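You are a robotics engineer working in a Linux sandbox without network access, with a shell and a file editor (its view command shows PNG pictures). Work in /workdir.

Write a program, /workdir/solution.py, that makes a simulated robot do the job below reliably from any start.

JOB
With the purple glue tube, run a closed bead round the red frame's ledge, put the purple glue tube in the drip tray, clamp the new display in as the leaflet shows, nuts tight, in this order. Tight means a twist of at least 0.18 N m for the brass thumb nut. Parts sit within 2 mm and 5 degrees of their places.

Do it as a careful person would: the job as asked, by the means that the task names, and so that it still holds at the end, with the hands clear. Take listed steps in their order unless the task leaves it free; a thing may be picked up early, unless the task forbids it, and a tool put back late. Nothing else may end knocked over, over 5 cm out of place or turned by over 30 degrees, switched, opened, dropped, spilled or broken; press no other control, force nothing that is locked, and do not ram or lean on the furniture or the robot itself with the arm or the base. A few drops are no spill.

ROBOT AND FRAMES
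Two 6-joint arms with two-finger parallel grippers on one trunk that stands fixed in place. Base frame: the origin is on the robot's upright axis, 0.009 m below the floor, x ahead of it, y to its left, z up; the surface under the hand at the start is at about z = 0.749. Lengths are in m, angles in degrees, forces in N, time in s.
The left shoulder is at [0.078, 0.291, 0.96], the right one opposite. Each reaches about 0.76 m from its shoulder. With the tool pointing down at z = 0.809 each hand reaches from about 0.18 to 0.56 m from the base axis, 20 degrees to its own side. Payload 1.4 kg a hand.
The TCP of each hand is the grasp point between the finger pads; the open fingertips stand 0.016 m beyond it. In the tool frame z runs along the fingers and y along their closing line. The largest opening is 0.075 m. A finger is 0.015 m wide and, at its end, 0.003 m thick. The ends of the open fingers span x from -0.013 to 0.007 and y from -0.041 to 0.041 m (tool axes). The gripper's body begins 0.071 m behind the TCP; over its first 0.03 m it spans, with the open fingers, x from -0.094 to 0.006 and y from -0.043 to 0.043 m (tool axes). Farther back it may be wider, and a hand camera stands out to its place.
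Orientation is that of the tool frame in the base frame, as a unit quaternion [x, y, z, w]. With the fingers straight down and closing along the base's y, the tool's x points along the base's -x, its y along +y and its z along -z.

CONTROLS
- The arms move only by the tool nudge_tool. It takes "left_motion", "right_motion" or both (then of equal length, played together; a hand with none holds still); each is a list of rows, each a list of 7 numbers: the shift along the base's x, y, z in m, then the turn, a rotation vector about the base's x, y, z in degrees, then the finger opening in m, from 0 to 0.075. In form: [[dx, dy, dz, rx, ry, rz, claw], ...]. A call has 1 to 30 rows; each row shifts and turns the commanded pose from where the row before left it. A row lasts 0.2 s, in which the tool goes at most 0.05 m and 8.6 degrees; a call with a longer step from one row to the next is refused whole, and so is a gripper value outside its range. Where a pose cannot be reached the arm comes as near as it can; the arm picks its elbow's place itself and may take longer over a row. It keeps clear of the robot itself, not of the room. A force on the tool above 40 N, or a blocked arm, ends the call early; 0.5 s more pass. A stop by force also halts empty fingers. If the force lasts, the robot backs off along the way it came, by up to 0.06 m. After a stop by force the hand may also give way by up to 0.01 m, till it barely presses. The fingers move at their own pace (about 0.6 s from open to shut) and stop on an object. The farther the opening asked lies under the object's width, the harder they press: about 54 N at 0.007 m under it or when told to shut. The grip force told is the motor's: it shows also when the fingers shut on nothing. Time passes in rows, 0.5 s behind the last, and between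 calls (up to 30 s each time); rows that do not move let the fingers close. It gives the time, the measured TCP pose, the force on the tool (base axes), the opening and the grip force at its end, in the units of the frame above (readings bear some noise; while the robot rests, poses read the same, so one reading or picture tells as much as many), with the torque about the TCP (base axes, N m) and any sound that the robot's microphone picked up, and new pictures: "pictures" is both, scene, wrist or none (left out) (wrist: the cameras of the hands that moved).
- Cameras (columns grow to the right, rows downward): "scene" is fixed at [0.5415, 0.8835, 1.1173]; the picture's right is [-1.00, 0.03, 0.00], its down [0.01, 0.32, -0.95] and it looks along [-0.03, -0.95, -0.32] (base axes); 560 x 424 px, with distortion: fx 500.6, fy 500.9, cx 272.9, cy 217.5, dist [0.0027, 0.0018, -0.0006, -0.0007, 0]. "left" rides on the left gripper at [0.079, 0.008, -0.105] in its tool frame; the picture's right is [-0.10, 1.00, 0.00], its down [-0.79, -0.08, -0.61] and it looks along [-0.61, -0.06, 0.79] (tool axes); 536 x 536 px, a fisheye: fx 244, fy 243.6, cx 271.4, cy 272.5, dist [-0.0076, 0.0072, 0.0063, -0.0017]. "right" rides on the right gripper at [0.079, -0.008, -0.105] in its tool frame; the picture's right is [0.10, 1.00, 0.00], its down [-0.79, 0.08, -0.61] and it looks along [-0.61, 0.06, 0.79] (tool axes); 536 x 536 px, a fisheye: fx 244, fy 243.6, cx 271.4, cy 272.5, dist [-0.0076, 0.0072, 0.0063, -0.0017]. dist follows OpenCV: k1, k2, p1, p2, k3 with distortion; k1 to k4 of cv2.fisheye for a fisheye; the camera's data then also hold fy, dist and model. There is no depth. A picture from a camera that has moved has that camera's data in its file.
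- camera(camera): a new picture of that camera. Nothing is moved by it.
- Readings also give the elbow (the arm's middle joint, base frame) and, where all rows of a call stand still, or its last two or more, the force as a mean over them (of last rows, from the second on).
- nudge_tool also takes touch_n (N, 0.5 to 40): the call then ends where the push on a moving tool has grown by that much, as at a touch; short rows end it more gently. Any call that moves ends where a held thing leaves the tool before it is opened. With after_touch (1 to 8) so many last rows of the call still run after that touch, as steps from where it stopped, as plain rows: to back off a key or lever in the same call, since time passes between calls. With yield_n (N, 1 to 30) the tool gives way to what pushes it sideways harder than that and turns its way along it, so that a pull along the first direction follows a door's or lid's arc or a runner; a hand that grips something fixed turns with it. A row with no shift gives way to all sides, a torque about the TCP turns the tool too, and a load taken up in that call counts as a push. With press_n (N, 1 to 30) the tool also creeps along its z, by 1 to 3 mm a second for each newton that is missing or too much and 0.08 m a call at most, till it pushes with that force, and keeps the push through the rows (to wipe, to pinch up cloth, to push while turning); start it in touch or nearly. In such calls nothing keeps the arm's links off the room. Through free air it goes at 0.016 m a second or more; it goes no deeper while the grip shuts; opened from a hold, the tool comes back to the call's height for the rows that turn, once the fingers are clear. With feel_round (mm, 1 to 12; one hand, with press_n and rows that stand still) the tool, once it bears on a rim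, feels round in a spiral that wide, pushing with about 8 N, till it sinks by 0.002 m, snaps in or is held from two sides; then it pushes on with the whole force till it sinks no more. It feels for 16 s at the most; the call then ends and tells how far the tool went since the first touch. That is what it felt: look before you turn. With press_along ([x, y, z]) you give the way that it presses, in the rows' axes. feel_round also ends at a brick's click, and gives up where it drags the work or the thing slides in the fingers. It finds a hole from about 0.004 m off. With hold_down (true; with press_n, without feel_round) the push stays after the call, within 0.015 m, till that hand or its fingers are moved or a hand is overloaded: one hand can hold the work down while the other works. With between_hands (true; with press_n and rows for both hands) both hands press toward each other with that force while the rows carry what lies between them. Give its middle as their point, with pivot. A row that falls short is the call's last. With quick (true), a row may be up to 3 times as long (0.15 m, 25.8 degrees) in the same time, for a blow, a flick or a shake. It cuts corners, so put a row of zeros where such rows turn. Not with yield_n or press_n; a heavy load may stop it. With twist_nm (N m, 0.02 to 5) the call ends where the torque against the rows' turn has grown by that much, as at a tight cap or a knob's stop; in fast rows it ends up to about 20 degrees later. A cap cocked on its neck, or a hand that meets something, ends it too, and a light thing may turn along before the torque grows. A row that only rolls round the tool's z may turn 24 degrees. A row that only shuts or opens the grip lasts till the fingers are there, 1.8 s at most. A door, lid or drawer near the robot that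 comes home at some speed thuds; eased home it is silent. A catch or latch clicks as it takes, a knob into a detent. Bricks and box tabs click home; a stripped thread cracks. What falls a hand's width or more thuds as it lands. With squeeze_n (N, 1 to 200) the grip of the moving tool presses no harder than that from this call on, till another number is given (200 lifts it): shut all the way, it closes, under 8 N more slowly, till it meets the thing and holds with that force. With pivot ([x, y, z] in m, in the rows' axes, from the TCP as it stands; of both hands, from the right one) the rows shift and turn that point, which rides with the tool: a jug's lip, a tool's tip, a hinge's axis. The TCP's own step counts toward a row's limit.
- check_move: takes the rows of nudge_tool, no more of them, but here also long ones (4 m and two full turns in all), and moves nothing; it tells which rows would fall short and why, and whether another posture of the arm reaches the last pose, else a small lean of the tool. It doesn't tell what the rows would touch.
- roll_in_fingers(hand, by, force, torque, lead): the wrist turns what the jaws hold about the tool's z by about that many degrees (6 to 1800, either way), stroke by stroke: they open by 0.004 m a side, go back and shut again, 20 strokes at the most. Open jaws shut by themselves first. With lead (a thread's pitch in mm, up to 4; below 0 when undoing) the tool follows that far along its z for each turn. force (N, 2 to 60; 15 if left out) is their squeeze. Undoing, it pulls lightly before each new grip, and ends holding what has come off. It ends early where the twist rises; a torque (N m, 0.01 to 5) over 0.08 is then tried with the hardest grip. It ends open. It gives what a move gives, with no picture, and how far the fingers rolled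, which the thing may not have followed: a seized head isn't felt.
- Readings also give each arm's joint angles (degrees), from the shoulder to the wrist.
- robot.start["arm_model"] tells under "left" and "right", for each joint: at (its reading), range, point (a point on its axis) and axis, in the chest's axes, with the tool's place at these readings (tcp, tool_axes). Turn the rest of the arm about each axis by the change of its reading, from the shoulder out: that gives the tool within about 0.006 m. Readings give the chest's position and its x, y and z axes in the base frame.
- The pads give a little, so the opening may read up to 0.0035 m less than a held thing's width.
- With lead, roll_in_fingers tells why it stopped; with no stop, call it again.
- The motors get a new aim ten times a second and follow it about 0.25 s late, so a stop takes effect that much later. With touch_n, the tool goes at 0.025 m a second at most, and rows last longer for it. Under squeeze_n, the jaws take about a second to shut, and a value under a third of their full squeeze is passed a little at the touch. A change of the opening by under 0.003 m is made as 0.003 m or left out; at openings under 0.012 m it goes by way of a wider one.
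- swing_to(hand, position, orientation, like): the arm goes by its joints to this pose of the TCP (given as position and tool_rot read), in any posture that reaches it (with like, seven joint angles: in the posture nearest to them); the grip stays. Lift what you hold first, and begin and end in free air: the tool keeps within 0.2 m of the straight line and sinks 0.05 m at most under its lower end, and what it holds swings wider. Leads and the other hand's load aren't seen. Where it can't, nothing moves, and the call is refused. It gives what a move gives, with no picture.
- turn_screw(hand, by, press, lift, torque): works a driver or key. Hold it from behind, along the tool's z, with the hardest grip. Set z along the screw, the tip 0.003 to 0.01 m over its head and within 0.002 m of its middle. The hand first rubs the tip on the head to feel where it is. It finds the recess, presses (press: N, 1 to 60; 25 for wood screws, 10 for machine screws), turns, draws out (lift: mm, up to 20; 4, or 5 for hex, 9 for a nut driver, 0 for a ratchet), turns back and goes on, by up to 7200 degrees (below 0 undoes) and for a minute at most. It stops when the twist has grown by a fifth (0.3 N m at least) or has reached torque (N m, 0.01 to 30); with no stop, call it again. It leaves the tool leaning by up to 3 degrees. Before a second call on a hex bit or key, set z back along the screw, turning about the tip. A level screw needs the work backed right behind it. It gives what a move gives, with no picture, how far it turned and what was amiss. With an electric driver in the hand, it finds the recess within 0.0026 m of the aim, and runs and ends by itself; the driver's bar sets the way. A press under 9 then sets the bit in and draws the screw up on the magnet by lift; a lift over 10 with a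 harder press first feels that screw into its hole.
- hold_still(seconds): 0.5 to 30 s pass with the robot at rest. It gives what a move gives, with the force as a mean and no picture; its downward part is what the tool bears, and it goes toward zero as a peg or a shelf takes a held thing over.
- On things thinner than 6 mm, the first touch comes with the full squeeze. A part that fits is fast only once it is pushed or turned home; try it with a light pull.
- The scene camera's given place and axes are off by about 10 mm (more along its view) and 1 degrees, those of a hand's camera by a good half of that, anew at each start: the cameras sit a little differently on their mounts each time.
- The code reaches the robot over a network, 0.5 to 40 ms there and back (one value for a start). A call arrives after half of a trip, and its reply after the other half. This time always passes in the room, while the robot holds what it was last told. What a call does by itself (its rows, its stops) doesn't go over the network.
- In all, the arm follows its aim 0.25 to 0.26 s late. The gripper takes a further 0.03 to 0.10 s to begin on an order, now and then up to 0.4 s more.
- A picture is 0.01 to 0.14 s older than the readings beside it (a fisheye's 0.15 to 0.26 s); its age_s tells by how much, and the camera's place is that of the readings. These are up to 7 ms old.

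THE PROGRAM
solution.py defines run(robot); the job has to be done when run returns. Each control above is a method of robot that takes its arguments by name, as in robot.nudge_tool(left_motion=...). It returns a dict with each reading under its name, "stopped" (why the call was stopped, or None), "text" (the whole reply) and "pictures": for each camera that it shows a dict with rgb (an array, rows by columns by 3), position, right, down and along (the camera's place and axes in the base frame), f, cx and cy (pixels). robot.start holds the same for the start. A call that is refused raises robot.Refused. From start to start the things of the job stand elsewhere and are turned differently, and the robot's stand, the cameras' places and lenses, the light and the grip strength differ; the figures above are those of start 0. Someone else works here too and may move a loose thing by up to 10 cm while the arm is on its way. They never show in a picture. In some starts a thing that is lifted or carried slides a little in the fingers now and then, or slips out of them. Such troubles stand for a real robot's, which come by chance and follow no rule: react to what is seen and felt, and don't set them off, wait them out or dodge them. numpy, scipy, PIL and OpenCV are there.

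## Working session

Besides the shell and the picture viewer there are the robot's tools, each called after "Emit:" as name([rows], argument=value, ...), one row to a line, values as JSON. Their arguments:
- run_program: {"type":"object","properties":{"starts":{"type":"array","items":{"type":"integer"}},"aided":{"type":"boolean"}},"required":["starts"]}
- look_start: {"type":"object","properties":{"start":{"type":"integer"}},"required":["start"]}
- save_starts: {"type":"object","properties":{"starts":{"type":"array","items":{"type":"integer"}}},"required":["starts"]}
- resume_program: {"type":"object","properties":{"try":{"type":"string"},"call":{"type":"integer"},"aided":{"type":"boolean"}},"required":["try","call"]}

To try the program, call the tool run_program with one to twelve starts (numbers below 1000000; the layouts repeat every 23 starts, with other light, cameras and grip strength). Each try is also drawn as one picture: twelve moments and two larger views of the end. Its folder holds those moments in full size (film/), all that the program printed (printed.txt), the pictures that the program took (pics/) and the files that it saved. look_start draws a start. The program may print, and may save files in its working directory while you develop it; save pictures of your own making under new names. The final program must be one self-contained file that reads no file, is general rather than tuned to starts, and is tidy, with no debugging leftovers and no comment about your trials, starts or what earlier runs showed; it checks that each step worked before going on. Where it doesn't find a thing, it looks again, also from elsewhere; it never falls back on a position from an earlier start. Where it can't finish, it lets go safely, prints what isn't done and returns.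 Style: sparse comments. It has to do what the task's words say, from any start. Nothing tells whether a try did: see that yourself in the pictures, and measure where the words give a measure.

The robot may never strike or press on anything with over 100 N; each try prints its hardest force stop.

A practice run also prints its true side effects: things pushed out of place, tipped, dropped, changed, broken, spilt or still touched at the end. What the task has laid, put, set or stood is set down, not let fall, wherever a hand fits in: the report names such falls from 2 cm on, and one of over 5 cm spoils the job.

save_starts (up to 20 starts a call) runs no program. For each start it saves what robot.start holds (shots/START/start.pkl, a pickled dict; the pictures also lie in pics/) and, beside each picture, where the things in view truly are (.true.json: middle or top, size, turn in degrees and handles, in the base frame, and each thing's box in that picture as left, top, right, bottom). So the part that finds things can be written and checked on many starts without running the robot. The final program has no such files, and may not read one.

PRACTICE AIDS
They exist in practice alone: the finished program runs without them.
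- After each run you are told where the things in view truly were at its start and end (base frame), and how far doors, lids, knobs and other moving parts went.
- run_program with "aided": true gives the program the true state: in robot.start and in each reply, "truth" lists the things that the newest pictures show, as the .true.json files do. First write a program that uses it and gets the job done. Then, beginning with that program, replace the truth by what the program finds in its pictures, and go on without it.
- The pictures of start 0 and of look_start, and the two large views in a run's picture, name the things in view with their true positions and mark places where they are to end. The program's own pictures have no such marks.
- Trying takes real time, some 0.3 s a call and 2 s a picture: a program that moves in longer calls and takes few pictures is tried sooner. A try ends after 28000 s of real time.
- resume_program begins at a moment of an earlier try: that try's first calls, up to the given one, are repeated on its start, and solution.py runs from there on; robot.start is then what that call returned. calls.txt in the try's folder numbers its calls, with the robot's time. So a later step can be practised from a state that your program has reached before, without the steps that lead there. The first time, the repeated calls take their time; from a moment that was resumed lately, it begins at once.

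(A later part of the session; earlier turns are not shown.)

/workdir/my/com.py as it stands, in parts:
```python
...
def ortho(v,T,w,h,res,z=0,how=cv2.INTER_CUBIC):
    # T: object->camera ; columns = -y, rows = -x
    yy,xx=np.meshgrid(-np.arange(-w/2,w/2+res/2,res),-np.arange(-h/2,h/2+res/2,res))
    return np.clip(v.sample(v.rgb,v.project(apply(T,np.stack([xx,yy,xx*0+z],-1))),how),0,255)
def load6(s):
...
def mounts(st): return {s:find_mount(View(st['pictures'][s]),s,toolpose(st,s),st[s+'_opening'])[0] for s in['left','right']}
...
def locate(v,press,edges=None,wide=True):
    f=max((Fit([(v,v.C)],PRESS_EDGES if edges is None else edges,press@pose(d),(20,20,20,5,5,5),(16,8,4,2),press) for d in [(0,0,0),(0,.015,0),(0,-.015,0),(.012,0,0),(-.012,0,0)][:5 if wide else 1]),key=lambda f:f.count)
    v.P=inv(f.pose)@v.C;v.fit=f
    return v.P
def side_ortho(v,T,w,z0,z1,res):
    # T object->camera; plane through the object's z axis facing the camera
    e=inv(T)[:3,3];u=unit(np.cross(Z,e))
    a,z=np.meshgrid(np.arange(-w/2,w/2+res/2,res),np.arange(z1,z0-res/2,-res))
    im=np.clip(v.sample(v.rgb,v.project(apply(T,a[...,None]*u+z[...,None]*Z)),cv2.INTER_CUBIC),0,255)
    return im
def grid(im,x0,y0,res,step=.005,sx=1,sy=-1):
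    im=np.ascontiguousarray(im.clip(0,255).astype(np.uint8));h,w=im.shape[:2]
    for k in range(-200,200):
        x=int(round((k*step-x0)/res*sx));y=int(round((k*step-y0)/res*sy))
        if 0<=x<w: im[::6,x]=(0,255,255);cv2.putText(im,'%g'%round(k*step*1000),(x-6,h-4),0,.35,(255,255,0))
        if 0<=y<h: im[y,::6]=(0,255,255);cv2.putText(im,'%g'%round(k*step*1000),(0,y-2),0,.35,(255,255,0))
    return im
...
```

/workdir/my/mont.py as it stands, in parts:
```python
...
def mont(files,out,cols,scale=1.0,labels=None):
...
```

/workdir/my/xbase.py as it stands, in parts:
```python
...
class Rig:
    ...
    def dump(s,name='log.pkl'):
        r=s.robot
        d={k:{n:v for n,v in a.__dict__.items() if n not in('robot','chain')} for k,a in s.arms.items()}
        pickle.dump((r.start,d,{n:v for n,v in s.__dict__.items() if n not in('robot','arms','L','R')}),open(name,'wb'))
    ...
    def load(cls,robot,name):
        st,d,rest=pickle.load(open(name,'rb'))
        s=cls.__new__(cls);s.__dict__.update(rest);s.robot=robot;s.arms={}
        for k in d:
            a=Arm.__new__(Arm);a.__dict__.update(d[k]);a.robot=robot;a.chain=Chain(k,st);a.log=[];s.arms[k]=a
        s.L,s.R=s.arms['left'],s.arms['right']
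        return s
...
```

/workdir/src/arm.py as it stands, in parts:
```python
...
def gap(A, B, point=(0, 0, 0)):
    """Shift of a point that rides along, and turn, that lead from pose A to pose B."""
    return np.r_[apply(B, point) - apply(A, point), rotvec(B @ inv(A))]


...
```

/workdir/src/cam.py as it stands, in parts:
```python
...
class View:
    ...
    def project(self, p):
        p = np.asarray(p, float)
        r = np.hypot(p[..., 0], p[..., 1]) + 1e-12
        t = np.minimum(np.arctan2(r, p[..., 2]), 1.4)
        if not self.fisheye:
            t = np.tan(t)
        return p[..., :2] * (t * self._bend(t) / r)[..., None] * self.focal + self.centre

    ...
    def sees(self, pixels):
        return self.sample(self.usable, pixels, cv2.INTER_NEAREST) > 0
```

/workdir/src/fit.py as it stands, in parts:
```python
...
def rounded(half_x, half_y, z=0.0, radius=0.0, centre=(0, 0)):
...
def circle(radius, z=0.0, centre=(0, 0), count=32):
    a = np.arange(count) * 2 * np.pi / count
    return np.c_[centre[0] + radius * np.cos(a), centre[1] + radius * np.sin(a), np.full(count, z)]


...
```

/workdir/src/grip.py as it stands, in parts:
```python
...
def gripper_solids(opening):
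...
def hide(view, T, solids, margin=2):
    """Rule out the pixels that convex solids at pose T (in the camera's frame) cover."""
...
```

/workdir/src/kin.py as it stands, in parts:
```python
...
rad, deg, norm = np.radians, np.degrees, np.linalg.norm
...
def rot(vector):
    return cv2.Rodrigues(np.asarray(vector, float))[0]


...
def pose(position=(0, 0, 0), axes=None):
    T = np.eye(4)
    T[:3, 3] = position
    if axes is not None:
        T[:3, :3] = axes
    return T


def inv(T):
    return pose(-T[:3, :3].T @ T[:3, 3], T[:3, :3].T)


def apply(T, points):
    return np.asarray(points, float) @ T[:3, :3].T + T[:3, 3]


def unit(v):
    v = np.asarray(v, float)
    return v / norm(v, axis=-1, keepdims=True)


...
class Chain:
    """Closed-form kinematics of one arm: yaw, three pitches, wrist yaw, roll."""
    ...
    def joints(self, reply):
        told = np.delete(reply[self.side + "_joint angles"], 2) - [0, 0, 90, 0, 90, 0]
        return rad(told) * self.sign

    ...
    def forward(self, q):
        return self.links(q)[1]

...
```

```bash
cd /workdir && cat my/com.py my/pm.py my/top.py my/lay.py my/e5.py my/e7.py; cat my/mont.py my/plot.py
```

```text
import pickle,sys
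sys.path.insert(0,'/workdir/my')
from plot import *
from mont import mont
for f in ['kin','cam','fit','grip','arm','press','tube']: exec(open(f'/workdir/src/{f}.py').read())
np.set_printoptions(precision=2,suppress=True,linewidth=170)
def ortho(v,T,w,h,res,z=0,how=cv2.INTER_CUBIC):
    # T: object->camera ; columns = -y, rows = -x
    yy,xx=np.meshgrid(-np.arange(-w/2,w/2+res/2,res),-np.arange(-h/2,h/2+res/2,res))
    return np.clip(v.sample(v.rgb,v.project(apply(T,np.stack([xx,yy,xx*0+z],-1))),how),0,255)
def load6(s):
    st,L=pickle.load(open(f'/workdir/runs/006_start{s}/log.pkl','rb'))
    V=[]
    for side in L:
        for l in L[side]:
            if l[0]=='view':
                v=View(l[2]['pictures'][side]);v.side=side;v.o=l[2];v.cmd=l[1];V.append(v)
    tr={t['name']:t for t in st['truth']}
    return st,V,tr
def draw(v,T,edges=None,m=None,s=3,box=None,gain=1.0,flip=True,pts=None):
    if edges is not None and m is None: m=Match(v,T,edges,2)
    if callable(edges): edges=edges(inv(T)[:3,3])
    uv=np.zeros((0,2))
    if edges is not None:
        eye=inv(T)[:3,3];facing=((eye-edges['at'])*edges['out']).sum(1)>0
        uv=v.project(apply(T,edges['at']-np.outer(edges['drop']*facing,Z)))
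    uv2=v.project(apply(T,pts)) if pts is not None else np.zeros((0,2))
    if box is None: box=(0,0,v.rgb.shape[1],v.rgb.shape[0])
    elif np.isscalar(box):
        a=np.r_[uv,uv2];c=(a.min(0)+a.max(0))/2;x0,y0=np.clip(c-box/2,0,np.array(v.rgb.shape[1::-1])-box).astype(int);box=(x0,y0,x0+box,y0+box)
    x0,y0,x1,y1=box
    im=v.rgb*gain
    im=im+(v.usable==0)[...,None]*np.array([0,0,25],np.float32)
    im=cv2.resize(im[y0:y1,x0:x1],None,fx=s,fy=s,interpolation=cv2.INTER_CUBIC).clip(0,255).astype(np.uint8)
    def dot(p,c,r=1): cv2.circle(im,tuple(int(a) for a in ((p-[x0,y0]+.5)*s-.5)*16),int(r*13),c,-1,cv2.LINE_AA,4)
    good=np.zeros(len(uv),bool)
    if m is not None and len(m.found)==len(uv): good[m.found]=abs(m.errors(T))<.9
    for p,g in zip(uv,good): dot(p,(0,255,255) if g else (255,0,255))
    for p in uv2: dot(p,(255,255,0),1.5)
    return im[::-1,::-1].copy() if flip and v.fisheye else im
def nominal(side):
    s=1 if side=='left' else -1
    A=np.array([[-.0977*s,.9952,0],[-.7872,-.0772*s,-.612],[-.609,-.0598*s,.791]]).T
    return pose((.0795,.0078*s,-.105),rot(rotvec(A)))
def toolpose(o,side): return pose(o[side+'_position'],Rotation.from_quat(o[side+'_tool_rot']).as_matrix())
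def mounts(st): return {s:find_mount(View(st['pictures'][s]),s,toolpose(st,s),st[s+'_opening'])[0] for s in['left','right']}
def balance(v):
    c=np.median(v.rgb[455:490,255:290].reshape(-1,3),0);c=v.rgb[455:490,255:290].reshape(-1,3).mean(0)
    v.rgb=v.rgb*(c.mean()/c).astype(np.float32);return c
def loadrun(name,f='log.pkl'):
    st,d,r=pickle.load(open(f'/workdir/runs/{name}/{f}','rb'))
    V={}
    for side in d:
        V[side]=[]
        for l in d[side]['log']:
            if isinstance(l[0],str):
                v=View(l[-1]['pictures'][side]);v.q,v.aim,v.tool,v.opening=l[1:5];v.H=d[side]['mount'];v.C=v.tool@v.H;v.truth=l[-1].get('truth');v.side=side
                hide(v,inv(v.H),gripper_solids(v.opening));V[side].append(v)
    return st,d,r,V
def locate(v,press,edges=None,wide=True):
    f=max((Fit([(v,v.C)],PRESS_EDGES if edges is None else edges,press@pose(d),(20,20,20,5,5,5),(16,8,4,2),press) for d in [(0,0,0),(0,.015,0),(0,-.015,0),(.012,0,0),(-.012,0,0)][:5 if wide else 1]),key=lambda f:f.count)
    v.P=inv(f.pose)@v.C;v.fit=f
    return v.P
def side_ortho(v,T,w,z0,z1,res):
    # T object->camera; plane through the object's z axis facing the camera
    e=inv(T)[:3,3];u=unit(np.cross(Z,e))
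    a,z=np.meshgrid(np.arange(-w/2,w/2+res/2,res),np.arange(z1,z0-res/2,-res))
    im=np.clip(v.sample(v.rgb,v.project(apply(T,a[...,None]*u+z[...,None]*Z)),cv2.INTER_CUBIC),0,255)
    return im
def grid(im,x0,y0,res,step=.005,sx=1,sy=-1):
    im=np.ascontiguousarray(im.clip(0,255).astype(np.uint8));h,w=im.shape[:2]
    for k in range(-200,200):
        x=int(round((k*step-x0)/res*sx));y=int(round((k*step-y0)/res*sy))
        if 0<=x<w: im[::6,x]=(0,255,255);cv2.putText(im,'%g'%round(k*step*1000),(x-6,h-4),0,.35,(255,255,0))
        if 0<=y<h: im[y,::6]=(0,255,255);cv2.putText(im,'%g'%round(k*step*1000),(0,y-2),0,.35,(255,255,0))
    return im
from scipy.spatial import cKDTree
def curve(v,T,edges):
    eye=inv(T)[:3,3]
    if callable(edges): edges=edges(eye)
    facing=((eye-edges['at'])*edges['out']).sum(1)>0
    P=edges['at']-np.outer(edges['drop']*facing,Z);uv=v.project(apply(T,P))
    al=unit(v.project(apply(T,P+1e-4*edges['along']))-uv+1e-12);n=al[:,::-1]*[1,-1]
    n*=np.where((n*(v.project(apply(T,P+1e-4*edges['out']))-uv)).sum(1)<0,-1,1)[:,None]
    return uv,n
def tune(model,N,groups,spread,sig=1.0,rounds=3):
    # groups: list of [sights,pose]; model(P) with attribute access
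    K=list(N);g0=np.array([N[k] for k in K],float);g=g0.copy();mk=lambda g:model(type('P',(),dict(zip(K,g))))
    sc=np.r_[np.array(spread[:3])*1e-3,rad(spread[3:])];pri=[G[1] for G in groups]
    for it in range(rounds):
        E=mk(g);Es=[mk(g+.05*d) for d in np.eye(len(g))];H=np.eye(len(g))/sig**2;b=(g-g0)/sig**2;al=[]
        for G,p0 in zip(groups,pri):
            f=Fit(G[0],E,G[1],spread,(3,2),p0);G[1]=f.pose
            def err(E,T):
                r=[]
                for (v,C),m in zip(G[0],f.matches):
                    if not len(m.pixels): continue
                    uv,n=curve(v,inv(C)@T,E);k=cKDTree(np.c_[uv,n*3]).query(np.c_[m.view.project(apply(inv(C)@f.pose,m.points)),m.normal*3])[1];r.append(((uv[k]-m.pixels)*n[k]).sum(1))
                return np.concatenate(r)
            e=err(E,f.pose);w=np.concatenate([m.weight for m in f.matches])/(1+(e/.6)**2)**2/.5**2;al.append(e)
            Jg=np.stack([(err(x,f.pose)-e)/.05 for x in Es],1).clip(-6,6);Jp=np.stack([(err(E,f.pose@pose(d[:3]*sc[:3]*1e-3,rot(d[3:]*sc[3:]*1e-3)))-e)/1e-3 for d in np.eye(6)],1)
            A=np.linalg.inv(Jp.T@(Jp*w[:,None])+np.eye(6));B=Jg.T@(Jp*w[:,None])
            H+=Jg.T@(Jg*w[:,None])-B@A@B.T;b+=Jg.T@(w*e)
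        g=g-np.linalg.solve(H,b);e=np.concatenate(al);print('tune',it,len(e),np.median(abs(e)))
    s=np.sqrt(np.diag(np.linalg.inv(H)));print(', '.join(f'{k}={x:.2f}' for k,x in zip(K,g)),'\n sig',s)
    return mk(g)
import glob,sys
sys.path.insert(0,'/workdir/my')
from mont import mont
from PIL import Image
import numpy as np
# usage: pm.py rundir cols scale [slice] [crop x0,y0,x1,y1 (upright)] [pattern]
d=sys.argv[1];pat=sys.argv[6] if len(sys.argv)>6 else '*'
fs=sorted(glob.glob(f'/workdir/runs/{d}/pics/{pat}.png'),key=lambda f:(int(f.split('/')[-1].split('_')[0]),f))
if len(sys.argv)>4 and sys.argv[4]!='-':
    s=sys.argv[4]
    fs=eval(f'fs[{s}]') if ':' in s else [fs[int(i)] for i in s.split(',')]
ims=[np.array(Image.open(f).convert('RGB')) for f in fs]
ims=[i[::-1,::-1].copy() if 'scene' not in f else i for i,f in zip(ims,fs)]
if len(sys.argv)>5 and sys.argv[5]!='-':
    x0,y0,x1,y1=map(int,sys.argv[5].split(','));ims=[i[y0:y1,x0:x1].copy() for i in ims]
mont(ims,'/workdir/my/m0.png',int(sys.argv[2]),float(sys.argv[3]),[f.split('/')[-1] for f in fs]);print(len(fs))
exec(open('my/com.py').read())
st,d,r,V=loadrun(sys.argv[1])
res=.00012;ims=[]
for a in sys.argv[2:]:
    v=V['left' if a[0]=='l' else 'right'][int(a[1:])];locate(v,r['press'])
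    ims.append(ortho(v,inv(v.P),.18,.085,res,LEDGE_Z).astype(np.uint8))
mont(ims,'my/m1.png',1)
import json,pickle
def truth(i):
    T={}
    for c in ['scene','left','right']:
        for t in json.load(open(f'/workdir/shots/{i}/pics/000_{c}.true.json'))['things']:
            key=(t['name'],tuple(t.get('centre',t.get('top'))))
            if key not in T: T[key]=t
    return list(T.values())
if __name__=='__main__':
  for i in range(23):
    T=truth(i)
    s=f'{i:2d} '
    for n in ['red frame','purple glue tube','drip','new display','rubber press pad','clear press plate','brass thumb nut']:
        s+=n.split()[-1][:3]+':'
        for t in T:
            if t['name']==n:
                c=t.get('centre',t.get('top'))
                s+='(%d,%d'%(c[0]*1000,c[1]*1000)+(',%d'%(c[2]*1000) if n[0] in 'cb' or n=='red frame' else '')+(' y%d'%t['yaw'] if n[0]!='b' else '')+(' t%d'%t['tilt'] if t.get('tilt',0) not in(0,180) else '')+')'
        s+=' '
    print(s)
def run(robot):
    g=Rig(robot);a=g.L
    g.park(g.R)
    P=g.press[:3,3];az=g.azimuth(a,P)
    for d,t,da in [((0.03,0,.17),5,0),((0.02,0.05,.12),20,20),((-0.02,0.0,.11),40,-10)]:
        a.go(a.solve(pose(P+d,facing(az+rad(da),rad(t)))));g.sight(a,True)
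    t=g.tr['purple glue tube'];tip=np.array(t['centre'])-[0,0,.0765]
    G=pose(tip+[0,0,.095],facing(rad(t['yaw']),rad(55)))
    back=rot(Z*rad(t['yaw']))@[-.06,0,.02]
    a.go(a.solve(moved(G,back)));g.sight(a)
    a.glide(G);print(gap(a.tool,G)*1000);print(a.settle(G,within=.001));print(gap(a.tool,G)*1000)
    a.look();g.show(a,'glue')
    a.grip(0,rows=8,squeeze_n=5);print(a.reply['text'])
    a.look();g.show(a,'glue')
    a.glide(moved(G,[0,0,.08]),.04);a.look();g.show(a,'glue');print(a.shot['text'])
    robot.camera(camera='scene')
    g.dump()
def run(robot):
    g=Rig.load(robot,'/workdir/runs/010_start21/log.pkl');a=g.L;b=g.R
    g.G=pickle.load(open('/tmp/tubeG.pkl','rb'))
    P=g.press[:3,3]
    b.go(b.solve(pose(P+(0.02,-.17,.11),facing(rad(25),rad(33)))),speed=.5);g.sight(b,True)
    g.tubeview()
    for x,y,h,sq,n in [(29.2,45,1.5,25,2),(27.7,15,1.5,25,2),(34.7,-15,2.5,25,2),(36.2,-45,2.5,25,2),(-32.2,-20,1.5,25,30),(-32.2,50,1.5,17,10),(-10,74.3,1.5,20,1)]:
        T=g.press@pose([x*MM,y*MM,LEDGE_Z+h*MM],rot(-Y*rad(x/6))@rot(Z*rad(-25)))
        a.glide(moved(a.tool,[0,0,.018]));a.glide(moved(T@inv(g.G),[0,0,.014]));a.settle(moved(T@inv(g.G),[0,0,.003]),g.G[:3,3],within=.001);g.tubeview(False)
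        a.settle(T@inv(g.G),g.G[:3,3],turn=rad(1.5));g.tubeview(False);a.settle(T@inv(g.G),g.G[:3,3],turn=rad(1.5))
        a.grip(0,rows=n,squeeze_n=sq);f=a.reply['left_finger_force']
        a.grip(0,rows=2,squeeze_n=8)
        g.tubeview();print('DOT',x,y,g.where(),f,a.reply['left_finger_force'])
    a.glide(moved(a.tool,[0,0,.03]));a.glide(moved(a.tool,[0,.1,.03]))
    b.go(b.solve(pose(P+(0.07,-.02,.07),facing(rad(10),rad(0)))),speed=.5);g.sight(b,True)
    b.go(b.solve(pose(P+(0.08,0,.04),facing(rad(0),rad(-10)))),speed=.5);g.sight(b,True)
    g.dump()
import sys
from PIL import Image, ImageDraw
def mont(files,out,cols,scale=1.0,labels=None):
    ims=[Image.open(f).convert('RGB') if isinstance(f,str) else Image.fromarray(f) for f in files]
    w=int(max(i.width for i in ims)*scale);h=int(max(i.height for i in ims)*scale)
    M=Image.new('RGB',(w*cols,h*((len(ims)+cols-1)//cols)))
    for k,i in enumerate(ims):
        i=i.resize((int(i.width*scale),int(i.height*scale)),Image.LANCZOS)
        if labels: ImageDraw.Draw(i).text((4,4),str(labels[k]),fill=(255,255,0))
        M.paste(i,((k%cols)*w,(k//cols)*h))
    M.save(out)
import numpy as np, cv2
COL=[(200,0,0),(0,140,0),(0,0,220),(200,120,0),(150,0,170),(0,150,160),(90,90,90)]
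def panel(series,title='',w=520,h=340,equal=False,line=True):
    im=np.full((h,w,3),255,np.uint8)
    xs=np.concatenate([np.ravel(s[0]) for s in series]);ys=np.concatenate([np.ravel(s[1]) for s in series])
    x0,x1,y0,y1=np.nanmin(xs),np.nanmax(xs),np.nanmin(ys),np.nanmax(ys)
    x1+=1e-9;y1+=1e-9
    sx=(w-70)/(x1-x0);sy=(h-50)/(y1-y0)
    if equal: sx=sy=min(sx,sy)
    P=lambda x,y:(int(55+(x-x0)*sx),int(h-25-(y-y0)*sy))
    def ticks(a,b):
        st=10**np.floor(np.log10((b-a)/4));
        for m in(1,2,5,10):
            if (b-a)/(st*m)<=8: st*=m;break
        return np.arange(np.ceil(a/st)*st,b,st)
    for t in ticks(x0,x1): cv2.line(im,P(t,y0),P(t,y1),(225,225,225));cv2.putText(im,'%.4g'%round(t,6),(P(t,y0)[0]-10,h-8),0,0.38,(0,0,0))
    for t in ticks(y0,y1): cv2.line(im,P(x0,t),P(x1,t),(225,225,225));cv2.putText(im,'%.4g'%round(t,6),(3,P(x0,t)[1]+4),0,0.38,(0,0,0))
    for k,s in enumerate(series):
        pts=[P(a,b) for a,b in zip(s[0],s[1]) if np.isfinite(a+b)]
        for i,p in enumerate(pts):
            cv2.circle(im,p,2,COL[k%7],-1)
            if i and line: cv2.line(im,pts[i-1],p,COL[k%7],1,cv2.LINE_AA)
    cv2.putText(im,title,(60,15),0,0.5,(0,0,0))
    return im
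def save(panels,out,cols=3):
    while len(panels)%cols: panels.append(np.full_like(panels[0],255))
    cv2.imwrite(out,np.vstack([np.hstack(panels[i:i+cols]) for i in range(0,len(panels),cols)])[...,::-1])
```

View /workdir/start0/pics/000_scene.png

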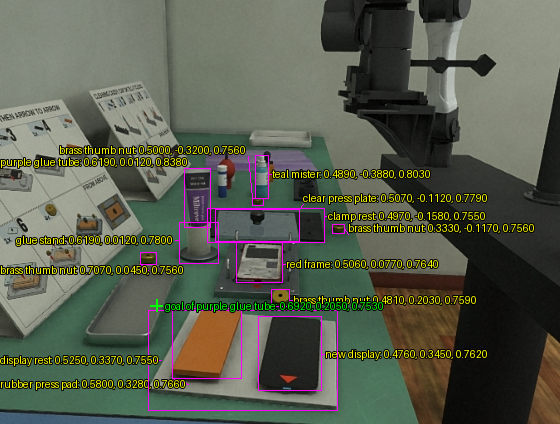

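View /workdir/start0/pics/000_left.png

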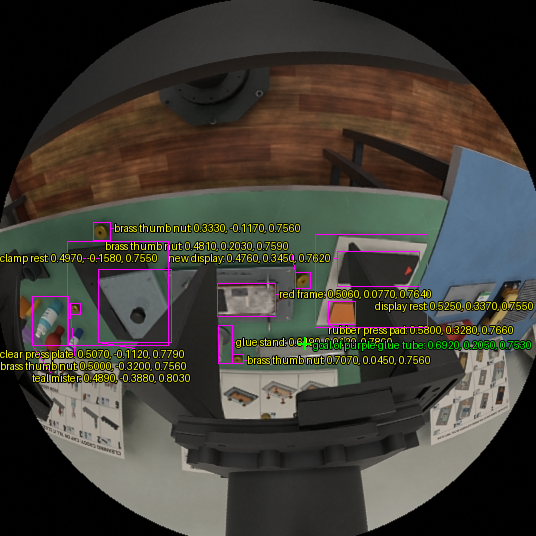

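View /workdir/start0/pics/000_right.png

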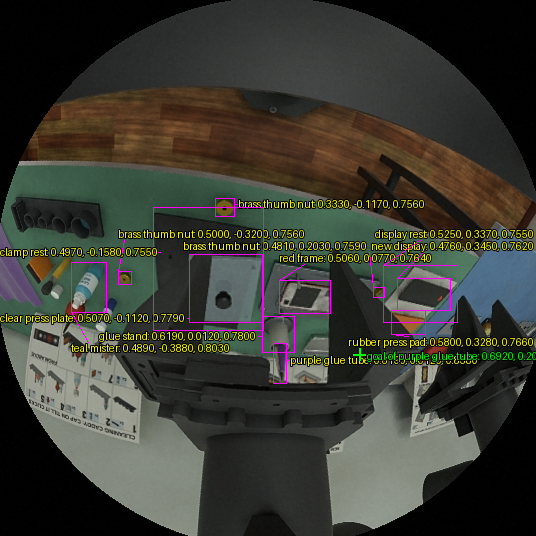

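```bash
cd /workdir && python my/lay.py; cat shots/21/pics/000_scene.true.json | head -c 3000
```

```text
 0 fra:(506,77,764 y174) tub:(619,12 y13) dri:(692,205 y-94) dis:(476,345 y170) pad:(580,328 y-100) pla:(507,-112,779 y179 t5) nut:(481,203,759 t28)(707,45,756)(333,-117,756)(500,-320,756) 
 1 fra:(446,-7,755 y175) tub:(590,-12 y0) dri:(631,168 y-95) dis:(383,225 y-172) pad:(487,240 y-82) pla:(521,-238,769 y-47) nut:(304,-279,752)(334,-46,746)(486,-397,746)(265,-220,746) 
 2 fra:(431,-45,746 y179) tub:(613,-109 y-17) dri:(584,172 y-80) dis:(331,164 y179) pad:(436,163 y-91) pla:(597,-296,756 y112 t7) nut:(286,-341,738)(350,-168,738)(388,-292,744)(524,-76,738) 
 3 fra:(531,88,763 y-177) tub:(665,82 y-24) dri:(713,290 y-96) dis:(428,310 y-168) pad:(531,332 y-78) pla:(692,-130,774 y-16 t5) nut:(407,129,755)(407,-213,755)(426,-4,755)(418,-307,755) 
 4 fra:(394,83,750 y176) tub:(542,17 y-1) dri:(555,297 y-101) dis:(314,338 y163) pad:(414,308 y-107) pla:(535,-144,761 y-100 t7) nut:(300,103,741)(250,117,741)(293,-69,747)(461,-297,741) 
 5 fra:(524,125,754 y-178) tub:(708,135 y-2) dri:(682,348 y-82) dis:(414,364 y-177) pad:(519,369 y-87) pla:(661,-105,767 y-121 t6) nut:(430,107,746)(439,43,746)(365,-161,746)(460,-269,746) 
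 6 fra:(386,44,754 y-179) tub:(545,46 y1) dri:(548,248 y-88) dis:(305,302 y-176) pad:(410,309 y-86) pla:(455,-274,763 y-3 t7) nut:(555,-69,745)(294,-2,745)(437,-92,751)(337,-341,745) 
 7 fra:(492,-54,765 y174) tub:(639,-89 y-32) dri:(688,172 y-93) dis:(447,209 y168) pad:(550,188 y-102) pla:(579,-314,779 y-23) nut:(378,-2,756)(371,-95,756)(370,-381,762)(410,-413,757 t6) 
 8 fra:(528,149,751 y-177) tub:(709,163 y-28) dri:(698,374 y-83) dis:(449,401 y175) pad:(553,391 y-95) pla:(685,-50,761 y-176 t5) nut:(384,220,742)(540,-134,748)(453,55,742)(524,-243,742) 
 9 fra:(432,-32,749 y180) tub:(552,-51 y-33) dri:(603,196 y-96) dis:(364,206 y-178) pad:(469,209 y-88) pla:(519,-345,760 y-122 t5) nut:(282,-22,740)(288,-157,740)(343,-96,740)(544,-138,740) 
10 fra:(473,112,758 y-176) tub:(628,57 y-14) dri:(630,310 y-88) dis:(392,338 y-165) pad:(493,365 y-75) pla:(611,-190,768 y-84 t6) nut:(486,-27,755)(477,-134,755)(391,-67,755)(386,20,749) 
11 fra:(435,145,762 y-177) tub:(564,116 y2) dri:(638,289 y-87) dis:(374,383 y-173) pad:(478,396 y-83) pla:(530,-164,774 y103 t6) nut:(277,-43,753)(521,5,754 t7)(646,-29,753)(312,75,753) 
12 fra:(508,63,748 y173) tub:(706,37 y16) dri:(694,295 y87) dis:(451,308 y170) pad:(555,291 y-100) pla:(647,-187,759 y144 t5) nut:(421,55,740)(341,-39,740)(404,-231,746)(521,-308,740) 
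13 fra:(448,56,757 y175) tub:(616,-31 y4) dri:(617,151 y-78) dis:(359,303 y174) pad:(463,292 y-96) pla:(574,-184,772 y-12) nut:(341,-321,749)(316,84,749)(297,-178,749)(451,-92,755) 
14 fra:(427,-110,760 y173) tub:(525,-152 y-45) dri:(596,18 y-97) dis:(371,141 y162) pad:(471,109 y-108) pla:(531,-372,771 y100 t6) nut:(418,-514,752)(334,-207,752)(293,-21,752)(357,-34,752) 
15 fra:(481,-43,753 y174) tub:(664,-58 y-34) dri:(660,130 y-94) dis:(410,207 y166) pad:(512,181 y-104) pla:(686,-264,763 y-14 t5) nut:(424,-351,750)(564,-48,744)(400,12,744)(306,-297,744) 
16 fra:(392,15,754 y175) tub:(556,-89 y-22) dri:(592,101 y-109) dis:(347,254 y-176) pad:(452,261 y-86) pla:(397,-209,769 y-99) nut:(308,-59,749 t28)(338,-347,746)(586,-194,746)(278,-181,752) 
17 fra:(487,-5,755 y-177) tub:(671,-72 y-5) dri:(643,126 y82) dis:(386,244 y176) pad:(491,236 y-94) pla:(465,-221,769 y-91 t10) nut:(407,17,749 t23)(397,-372,747)(399,75,747)(387,-92,747) 
18 fra:(480,-39,765 y174) tub:(626,-120 y-45) dri:(668,141 y-93) dis:(423,176 y177) pad:(528,170 y-93) pla:(586,-299,777 y155 t6) nut:(404,-26,759 t28)(393,-405,756)(443,-184,762)(351,-52,756) 
19 fra:(433,156,754 y-173) tub:(575,121 y40) dri:(606,334 y-79) dis:(316,361 y-165) pad:(418,389 y-75) pla:(586,-134,766 y152 t6) nut:(360,76,746)(353,-215,746)(456,-210,746)(674,51,746) 
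20 fra:(426,59,746 y177) tub:(586,61 y-1) dri:(603,240 y-99) dis:(325,276 y173) pad:(429,264 y-96) pla:(581,-237,758 y87 t8) nut:(287,-10,738)(537,-33,738)(265,-118,738)(357,-242,744) 
21 fra:(411,48,754 y-179) tub:(571,-9 y-19) dri:(555,175 y-73) dis:(298,295 y179) pad:(403,293 y-91) pla:(541,-160,768 y13 t7) nut:(346,-326,745)(286,-42,745)(272,-234,745)(314,129,745) 
22 fra:(389,98,757 y180) tub:(508,91 y12) dri:(559,288 y-90) dis:(333,304 y-172) pad:(437,319 y-82) pla:(494,-188,771 y-111 t7) nut:(310,22,748)(250,-140,748)(245,-246,748)(297,97,748) 
{"time_s": 0.0, "things": [{"name": "purple glue tube", "centre": [0.571, -0.009, 0.827], "size": [0.046, 0.028, 0.153], "yaw": -19.0, "tilt": 180, "foot_top_z": [0.751, 0.904], "box": [215, 145, 232, 202]}, {"name": "red frame", "centre": [0.411, 0.048, 0.754], "size": [0.071, 0.156, 0.008], "yaw": -179.0, "tilt": 180, "foot_top_z": [0.75, 0.758], "box": [255, 224, 319, 271]}, {"name": "drip", "top": [0.555, 0.175, 0.742], "size": [0.214, 0.079], "yaw": -73.0}, {"name": "new display", "centre": [0.298, 0.295, 0.752], "size": [0.068, 0.153, 0.003], "yaw": 179.0, "tilt": 180, "foot_top_z": [0.75, 0.753], "box": [253, 309, 340, 391]}, {"name": "rubber press pad", "centre": [0.403, 0.293, 0.755], "size": [0.144, 0.056, 0.008], "yaw": -91.0, "tilt": 0, "foot_top_z": [0.751, 0.759], "box": [184, 290, 269, 363]}, {"name": "clear press plate", "centre": [0.541, -0.16, 0.768], "size": [0.168, 0.124, 0.035], "yaw": 13.0, "tilt": 7, "foot_top_z": [0.738, 0.799], "box": [233, 180, 310, 207]}, {"name": "brass thumb nut", "centre": [0.346, -0.326, 0.745], "size": [0.026, 0.026, 0.014], "yaw": 74.0, "tilt": 0, "foot_top_z": [0.738, 0.752], "box": [366, 183, 376, 191]}, {"name": "brass thumb nut", "centre": [0.286, -0.042, 0.745], "size":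 [0.026, 0.026, 0.014], "yaw": 67.0, "tilt": 0, "foot_top_z": [0.738, 0.752], "box": [361, 236, 375, 248]}, {"name": "brass thumb nut", "centre": [0.272, -0.234, 0.745], "size": [0.026, 0.026, 0.014], "yaw": 43.0, "tilt": 0, "foot_top_z": [0.738, 0.752], "box": [388, 201, 401, 211]}, {"name": "brass thumb nut", "centre": [0.314, 0.129, 0.745], "size": [0.026, 0.026, 0.014], "yaw": 165.0, "tilt": 0, "foot_top_z": [0.738, 0.752], "box": [318, 277, 334, 291]}, {"name": "clamp rest", "centre": [0.443, -0.187, 0.745], "size": [0.18, 0.27, 0.013], "yaw": -93.0, "tilt": 0, "foot_top_z": [0.738, 0.751], "box": [242, 179, 383, 232]}, {"name": "display rest", "centre": [0.348, 0.294, 0.745], "size": [0.18, 0.21, 0.013], "yaw": -91.0, "tilt": 0, "foot_top_z": [0.738, 0.751], "box": [163, 290, 357, 414]}, {"name": "drip tray", "centre": [0.555, 0.175, 0.747], "size": [0.22, 0.085, 0.018], "yaw": -73.0, "tilt": 0, "foot_top_z": [0.738, 0.756], "box": [139, 232, 220, 308]}, {"name": "glue stand", "centre": [0.571, -0.009, 0.769], "size": [0.07, 0.07, 0.062], "yaw": -109.0, "tilt": 0, "foot_top_z": [0.738, 0.8], "box": [208, 195, 244, 234]}, {"name": "teal mister", "centre": [0.448, -0.417, 0.793], "size": [0.033, 0.033, 0.109], "yaw": -89.0, "tilt": 0, "foot_top_z": [0.738, 0.847], "box": [334, 144, 349, 174]}, {"name": "blue swab tube", "centre": [0.548, -0.4, 0.779], "size": [0.023, 0.023, 0.082], "yaw": -89.0, "tilt": 0, "foot_top_z": [0.738, 0.82], "box": [299, 138, 308, 170]}]}
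```

```bash
cd /workdir && ls runs/006_start21/pics | head -70 | tr '\n' ' '; python my/pm.py 006_start21 8 0.36 '3:' 
```

```text
000_left.json 000_left.png 000_right.json 000_right.png 000_scene.json 000_scene.png 004_left.json 004_left.png 004_scene.json 004_scene.png 005_left.json 005_left.png 006_left.json 006_left.png 008_left.json 008_left.png 010_left.json 010_left.png 010_scene.json 010_scene.png 011_left.json 011_left.png 012_left.json 012_left.png 014_left.json 014_left.png 015_left.json 015_left.png 015_scene.json 015_scene.png 016_left.json 016_left.png 018_left.json 018_left.png 020_left.json 020_left.png 021_left.json 021_left.png 021_scene.json 021_scene.png 022_left.json 022_left.png 023_left.json 023_left.png 025_left.json 025_left.png 027_left.json 027_left.png 027_scene.json 027_scene.png 028_left.json 028_left.png 030_left.json 030_left.png 031_left.json 031_left.png 033_left.json 033_left.png 033_scene.json 033_scene.png 034_left.json 034_left.png 035_left.json 035_left.png 037_left.json 037_left.png 039_left.json 039_left.png 039_scene.json 039_scene.png 66
```

View /workdir/my/m0.png

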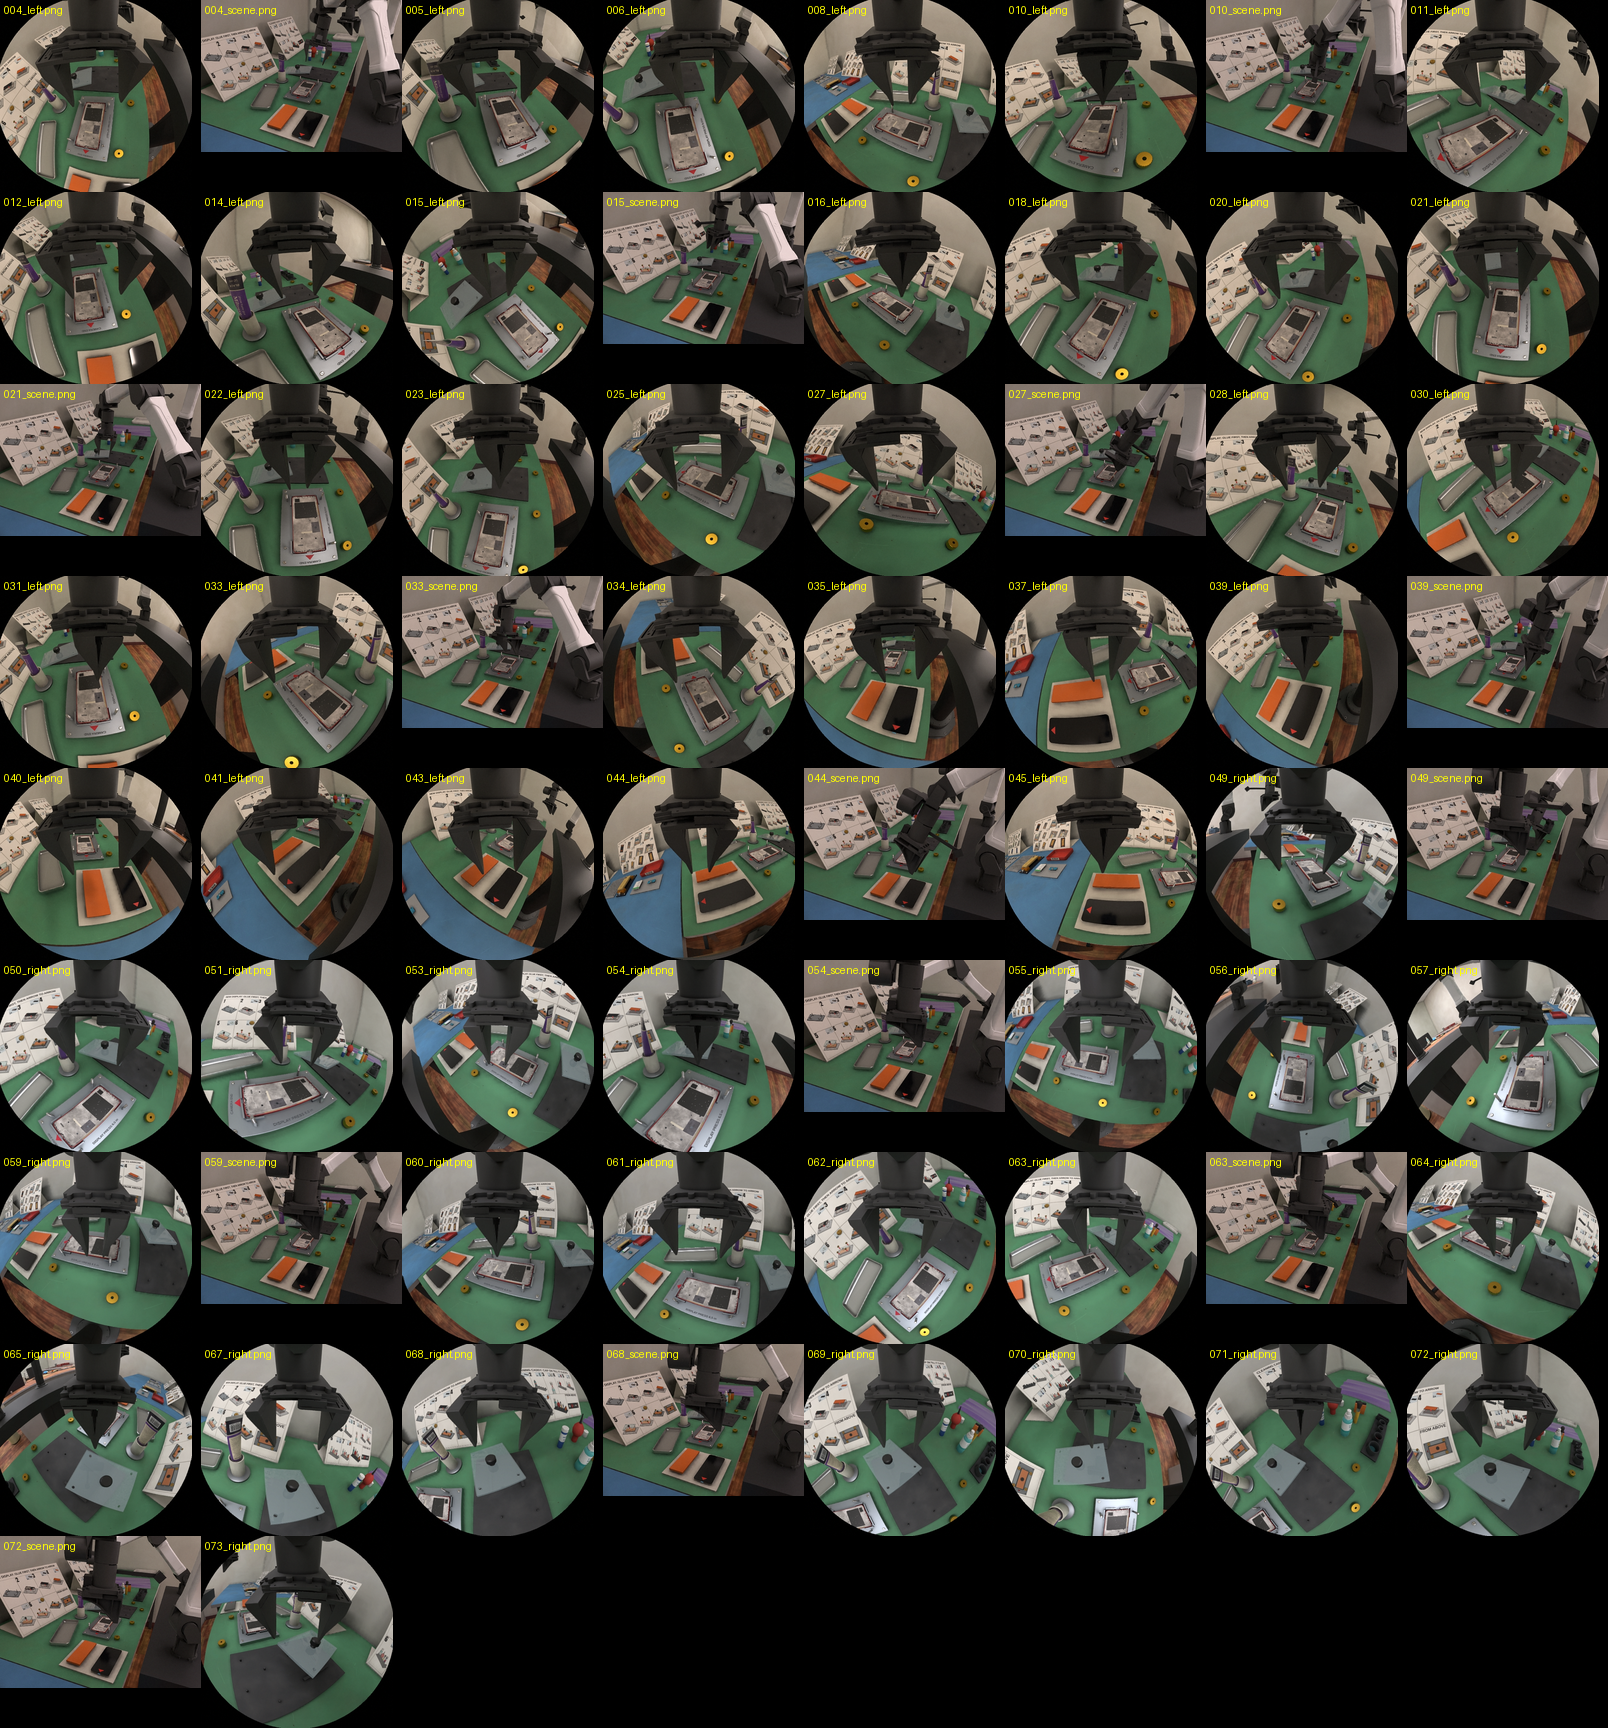

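```bash
cd /workdir && cat >> my/com.py <<'EOF'
def cal6(s):
    import os
    st,V,tr=load6(s);fn=f'/tmp/cal6_{s}.pkl'
    f=tr['red frame'];press=pose(np.array(f['centre'])-[0,0,.004],rot(Z*rad(f['yaw']+180)))
    if os.path.exists(fn): H,Cs=pickle.load(open(fn,'rb'))
    else: H,Cs=mounts(st),None
    for v in V: v.H=H[v.side];hide(v,inv(v.H),gripper_solids(v.o[v.side+'_opening']))
    if Cs is None:
        for side in H:
            ch=Chain(side,st);off=np.zeros(6);seen=[];W=[v for v in V if v.side==side]
            for v in W:
                v.q=ch.joints(v.o);v.C=ch.forward(v.q+off)@v.H;locate(v,press,wide=len(seen)<4)
                v.ok=v.fit.support>.6 and v.fit.count>150
                if v.ok:
                    seen.append((v.q,v.P@inv(v.H)))
                    off=least_squares(lambda x:np.r_[np.ravel([gap(ch.forward(q+x),press@T)/np.repeat([.001,rad(.25)],3) for q,T in seen]),x/rad(2)],off,loss='soft_l1').x
            for v in W: v.C=ch.forward(v.q+off)@v.H
            print(s,side,len(seen),deg(off))
        Cs=[v.C for v in V];pickle.dump((H,Cs),open(fn,'wb'))
    for v,C in zip(V,Cs): v.C=C
    return st,V,tr,press
EOF
cat > my/t26.py <<'EOF'
exec(open('my/com.py').read())
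for s in (17,21,1,16):
    st,V,tr,press=cal6(s)
    ims=[]
    for name,w,h,n in(('new display',.19,.11,2),('rubber press pad',.19,.11,2)):
        t=tr[name];T=pose(t['centre'],rot(Z*rad(tr['new display']['yaw']+180)))
        o=sorted(V,key=lambda v:norm(v.C[:3,3]-T[:3,3])-.2*v.sees(v.project(apply(inv(v.C)@T,rounded(.03,.07,0,.01)))[None]).mean())
        for v in o[:n]: ims.append(ortho(v,inv(v.C)@T,w,h,.0005).astype(np.uint8))
    if s==17: A=[]
    A+=ims
mont(A,'my/m0.png',4)
EOF
time python my/t26.py
```

```text
17 left 28 [-0.36  0.18  0.36 -0.25  1.58 -2.72]
17 right 22 [-0.19  2.11 -2.42  2.73 -1.35  0.1 ]
21 left 28 [-0.35 -0.59  1.44 -1.3   1.37 -2.83]
21 right 18 [-0.78  3.46 -4.86  5.54 -1.2  -0.82]
1 left 29 [ 0.96  1.28 -0.99  1.59 -0.56  1.81]
1 right 21 [ 0.6  -1.11  2.03 -2.14 -1.57  3.21]
16 left 25 [ 0.27  1.06 -0.42  0.82  0.97 -1.05]
16 right 22 [-0.51  1.36 -0.72  0.7  -0.33 -0.05]
real	0m15.312s
user	0m14.206s
sys	0m1.288s
```

View /workdir/my/m0.png

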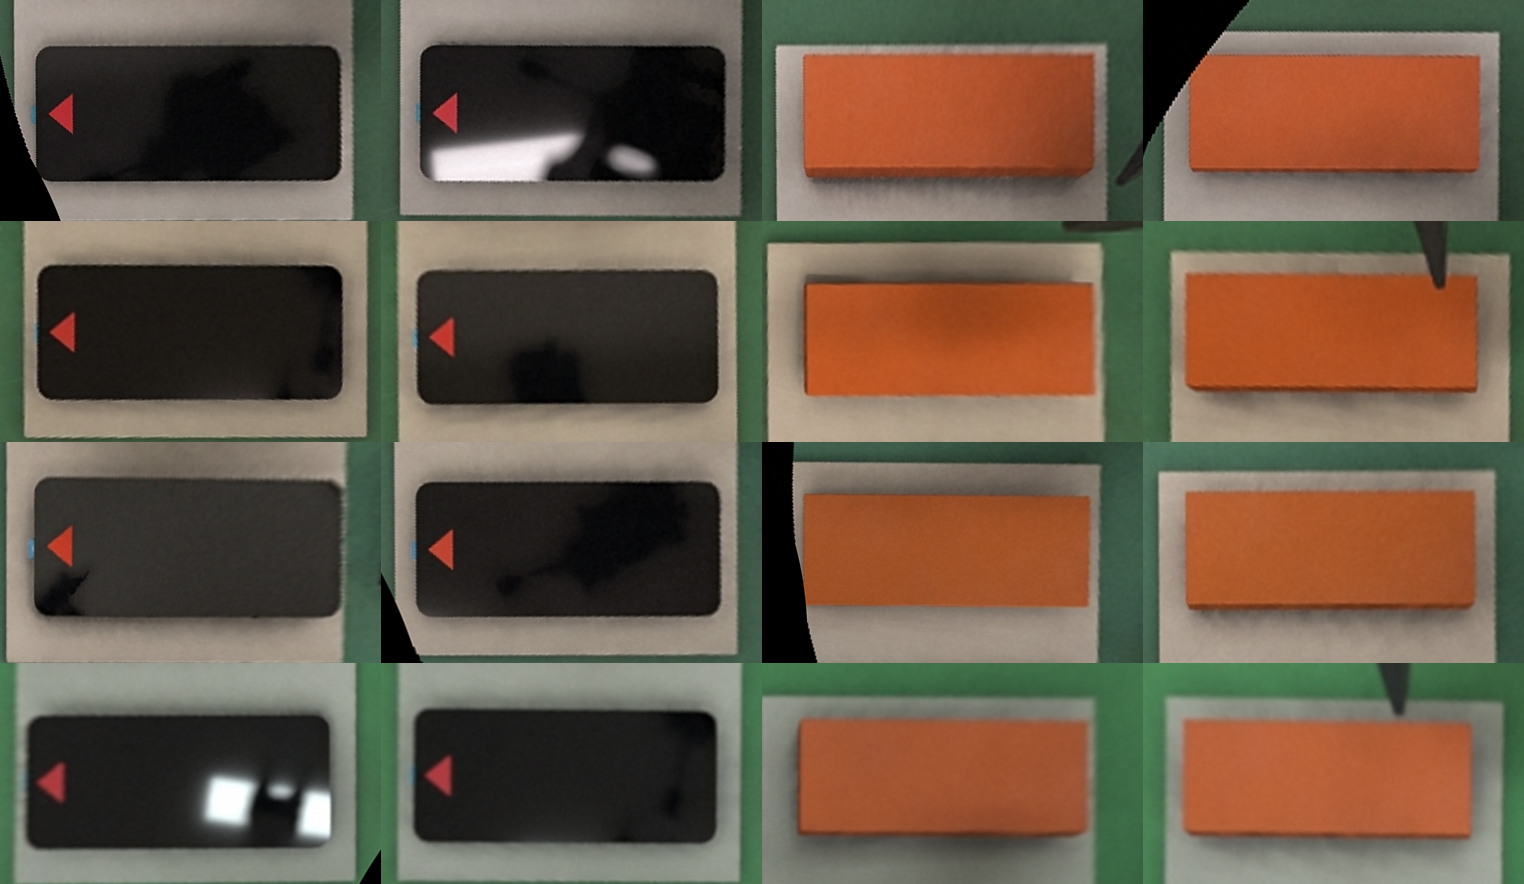

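```bash
cd /workdir && cat > my/t27.py <<'EOF'
exec(open('my/com.py').read())
A=[];B=[]
for s in (17,21,1,16):
    st,V,tr,press=cal6(s)
    t=tr['clear press plate'];T=pose(t['centre'],rot(Z*rad(t['yaw']+90)))
    o=sorted(V,key=lambda v:norm(v.C[:3,3]-T[:3,3])-.2*v.sees(v.project(apply(inv(v.C)@T,rounded(.06,.08,0,.01)))[None]).mean())
    for v in o[:3]: A.append(ortho(v,inv(v.C)@T,.19,.15,.0005,-.0115).astype(np.uint8))
    o=sorted([v for v in V if v.sees(v.project(apply(inv(v.C)@T,circle(.02)))[None]).all()],key=lambda v:norm(v.C[:3,3]-T[:3,3])/norm(unit(v.C[:3,3]-T[:3,3])[:2])**3)
    for v in o[:1]: B.append(grid(1.6*side_ortho(v,inv(v.C)@T,.05,-.025,.03,.00015),-.025,.03,.00015))
    c=[]
    for t in st['truth']:
        if 'nut' in t['name']:
            T=pose(t['centre'])
            c+=[(norm(v.C[:3,3]-T[:3,3]),v,T) for v in V if v.sees(v.project(apply(inv(v.C)@T,circle(.02)))[None]).all()]
    c.sort(key=lambda x:x[0])
    for d,v,T in c[:1]: B.append(grid(1.3*side_ortho(v,inv(v.C)@T@pose(axes=rot(unit(np.cross(Z,v.C[:3,3]-T[:3,3]))*-np.arcsin(unit(v.C[:3,3]-T[:3,3])[2]))),.05,-.025,.03,.00015),-.025,.03,.00015,.025))
mont(A,'my/m0.png',4);mont(B,'my/m1.png',4)
EOF
time python my/t27.py
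```

```text
real	0m2.512s
user	0m2.259s
sys	0m0.481s
```

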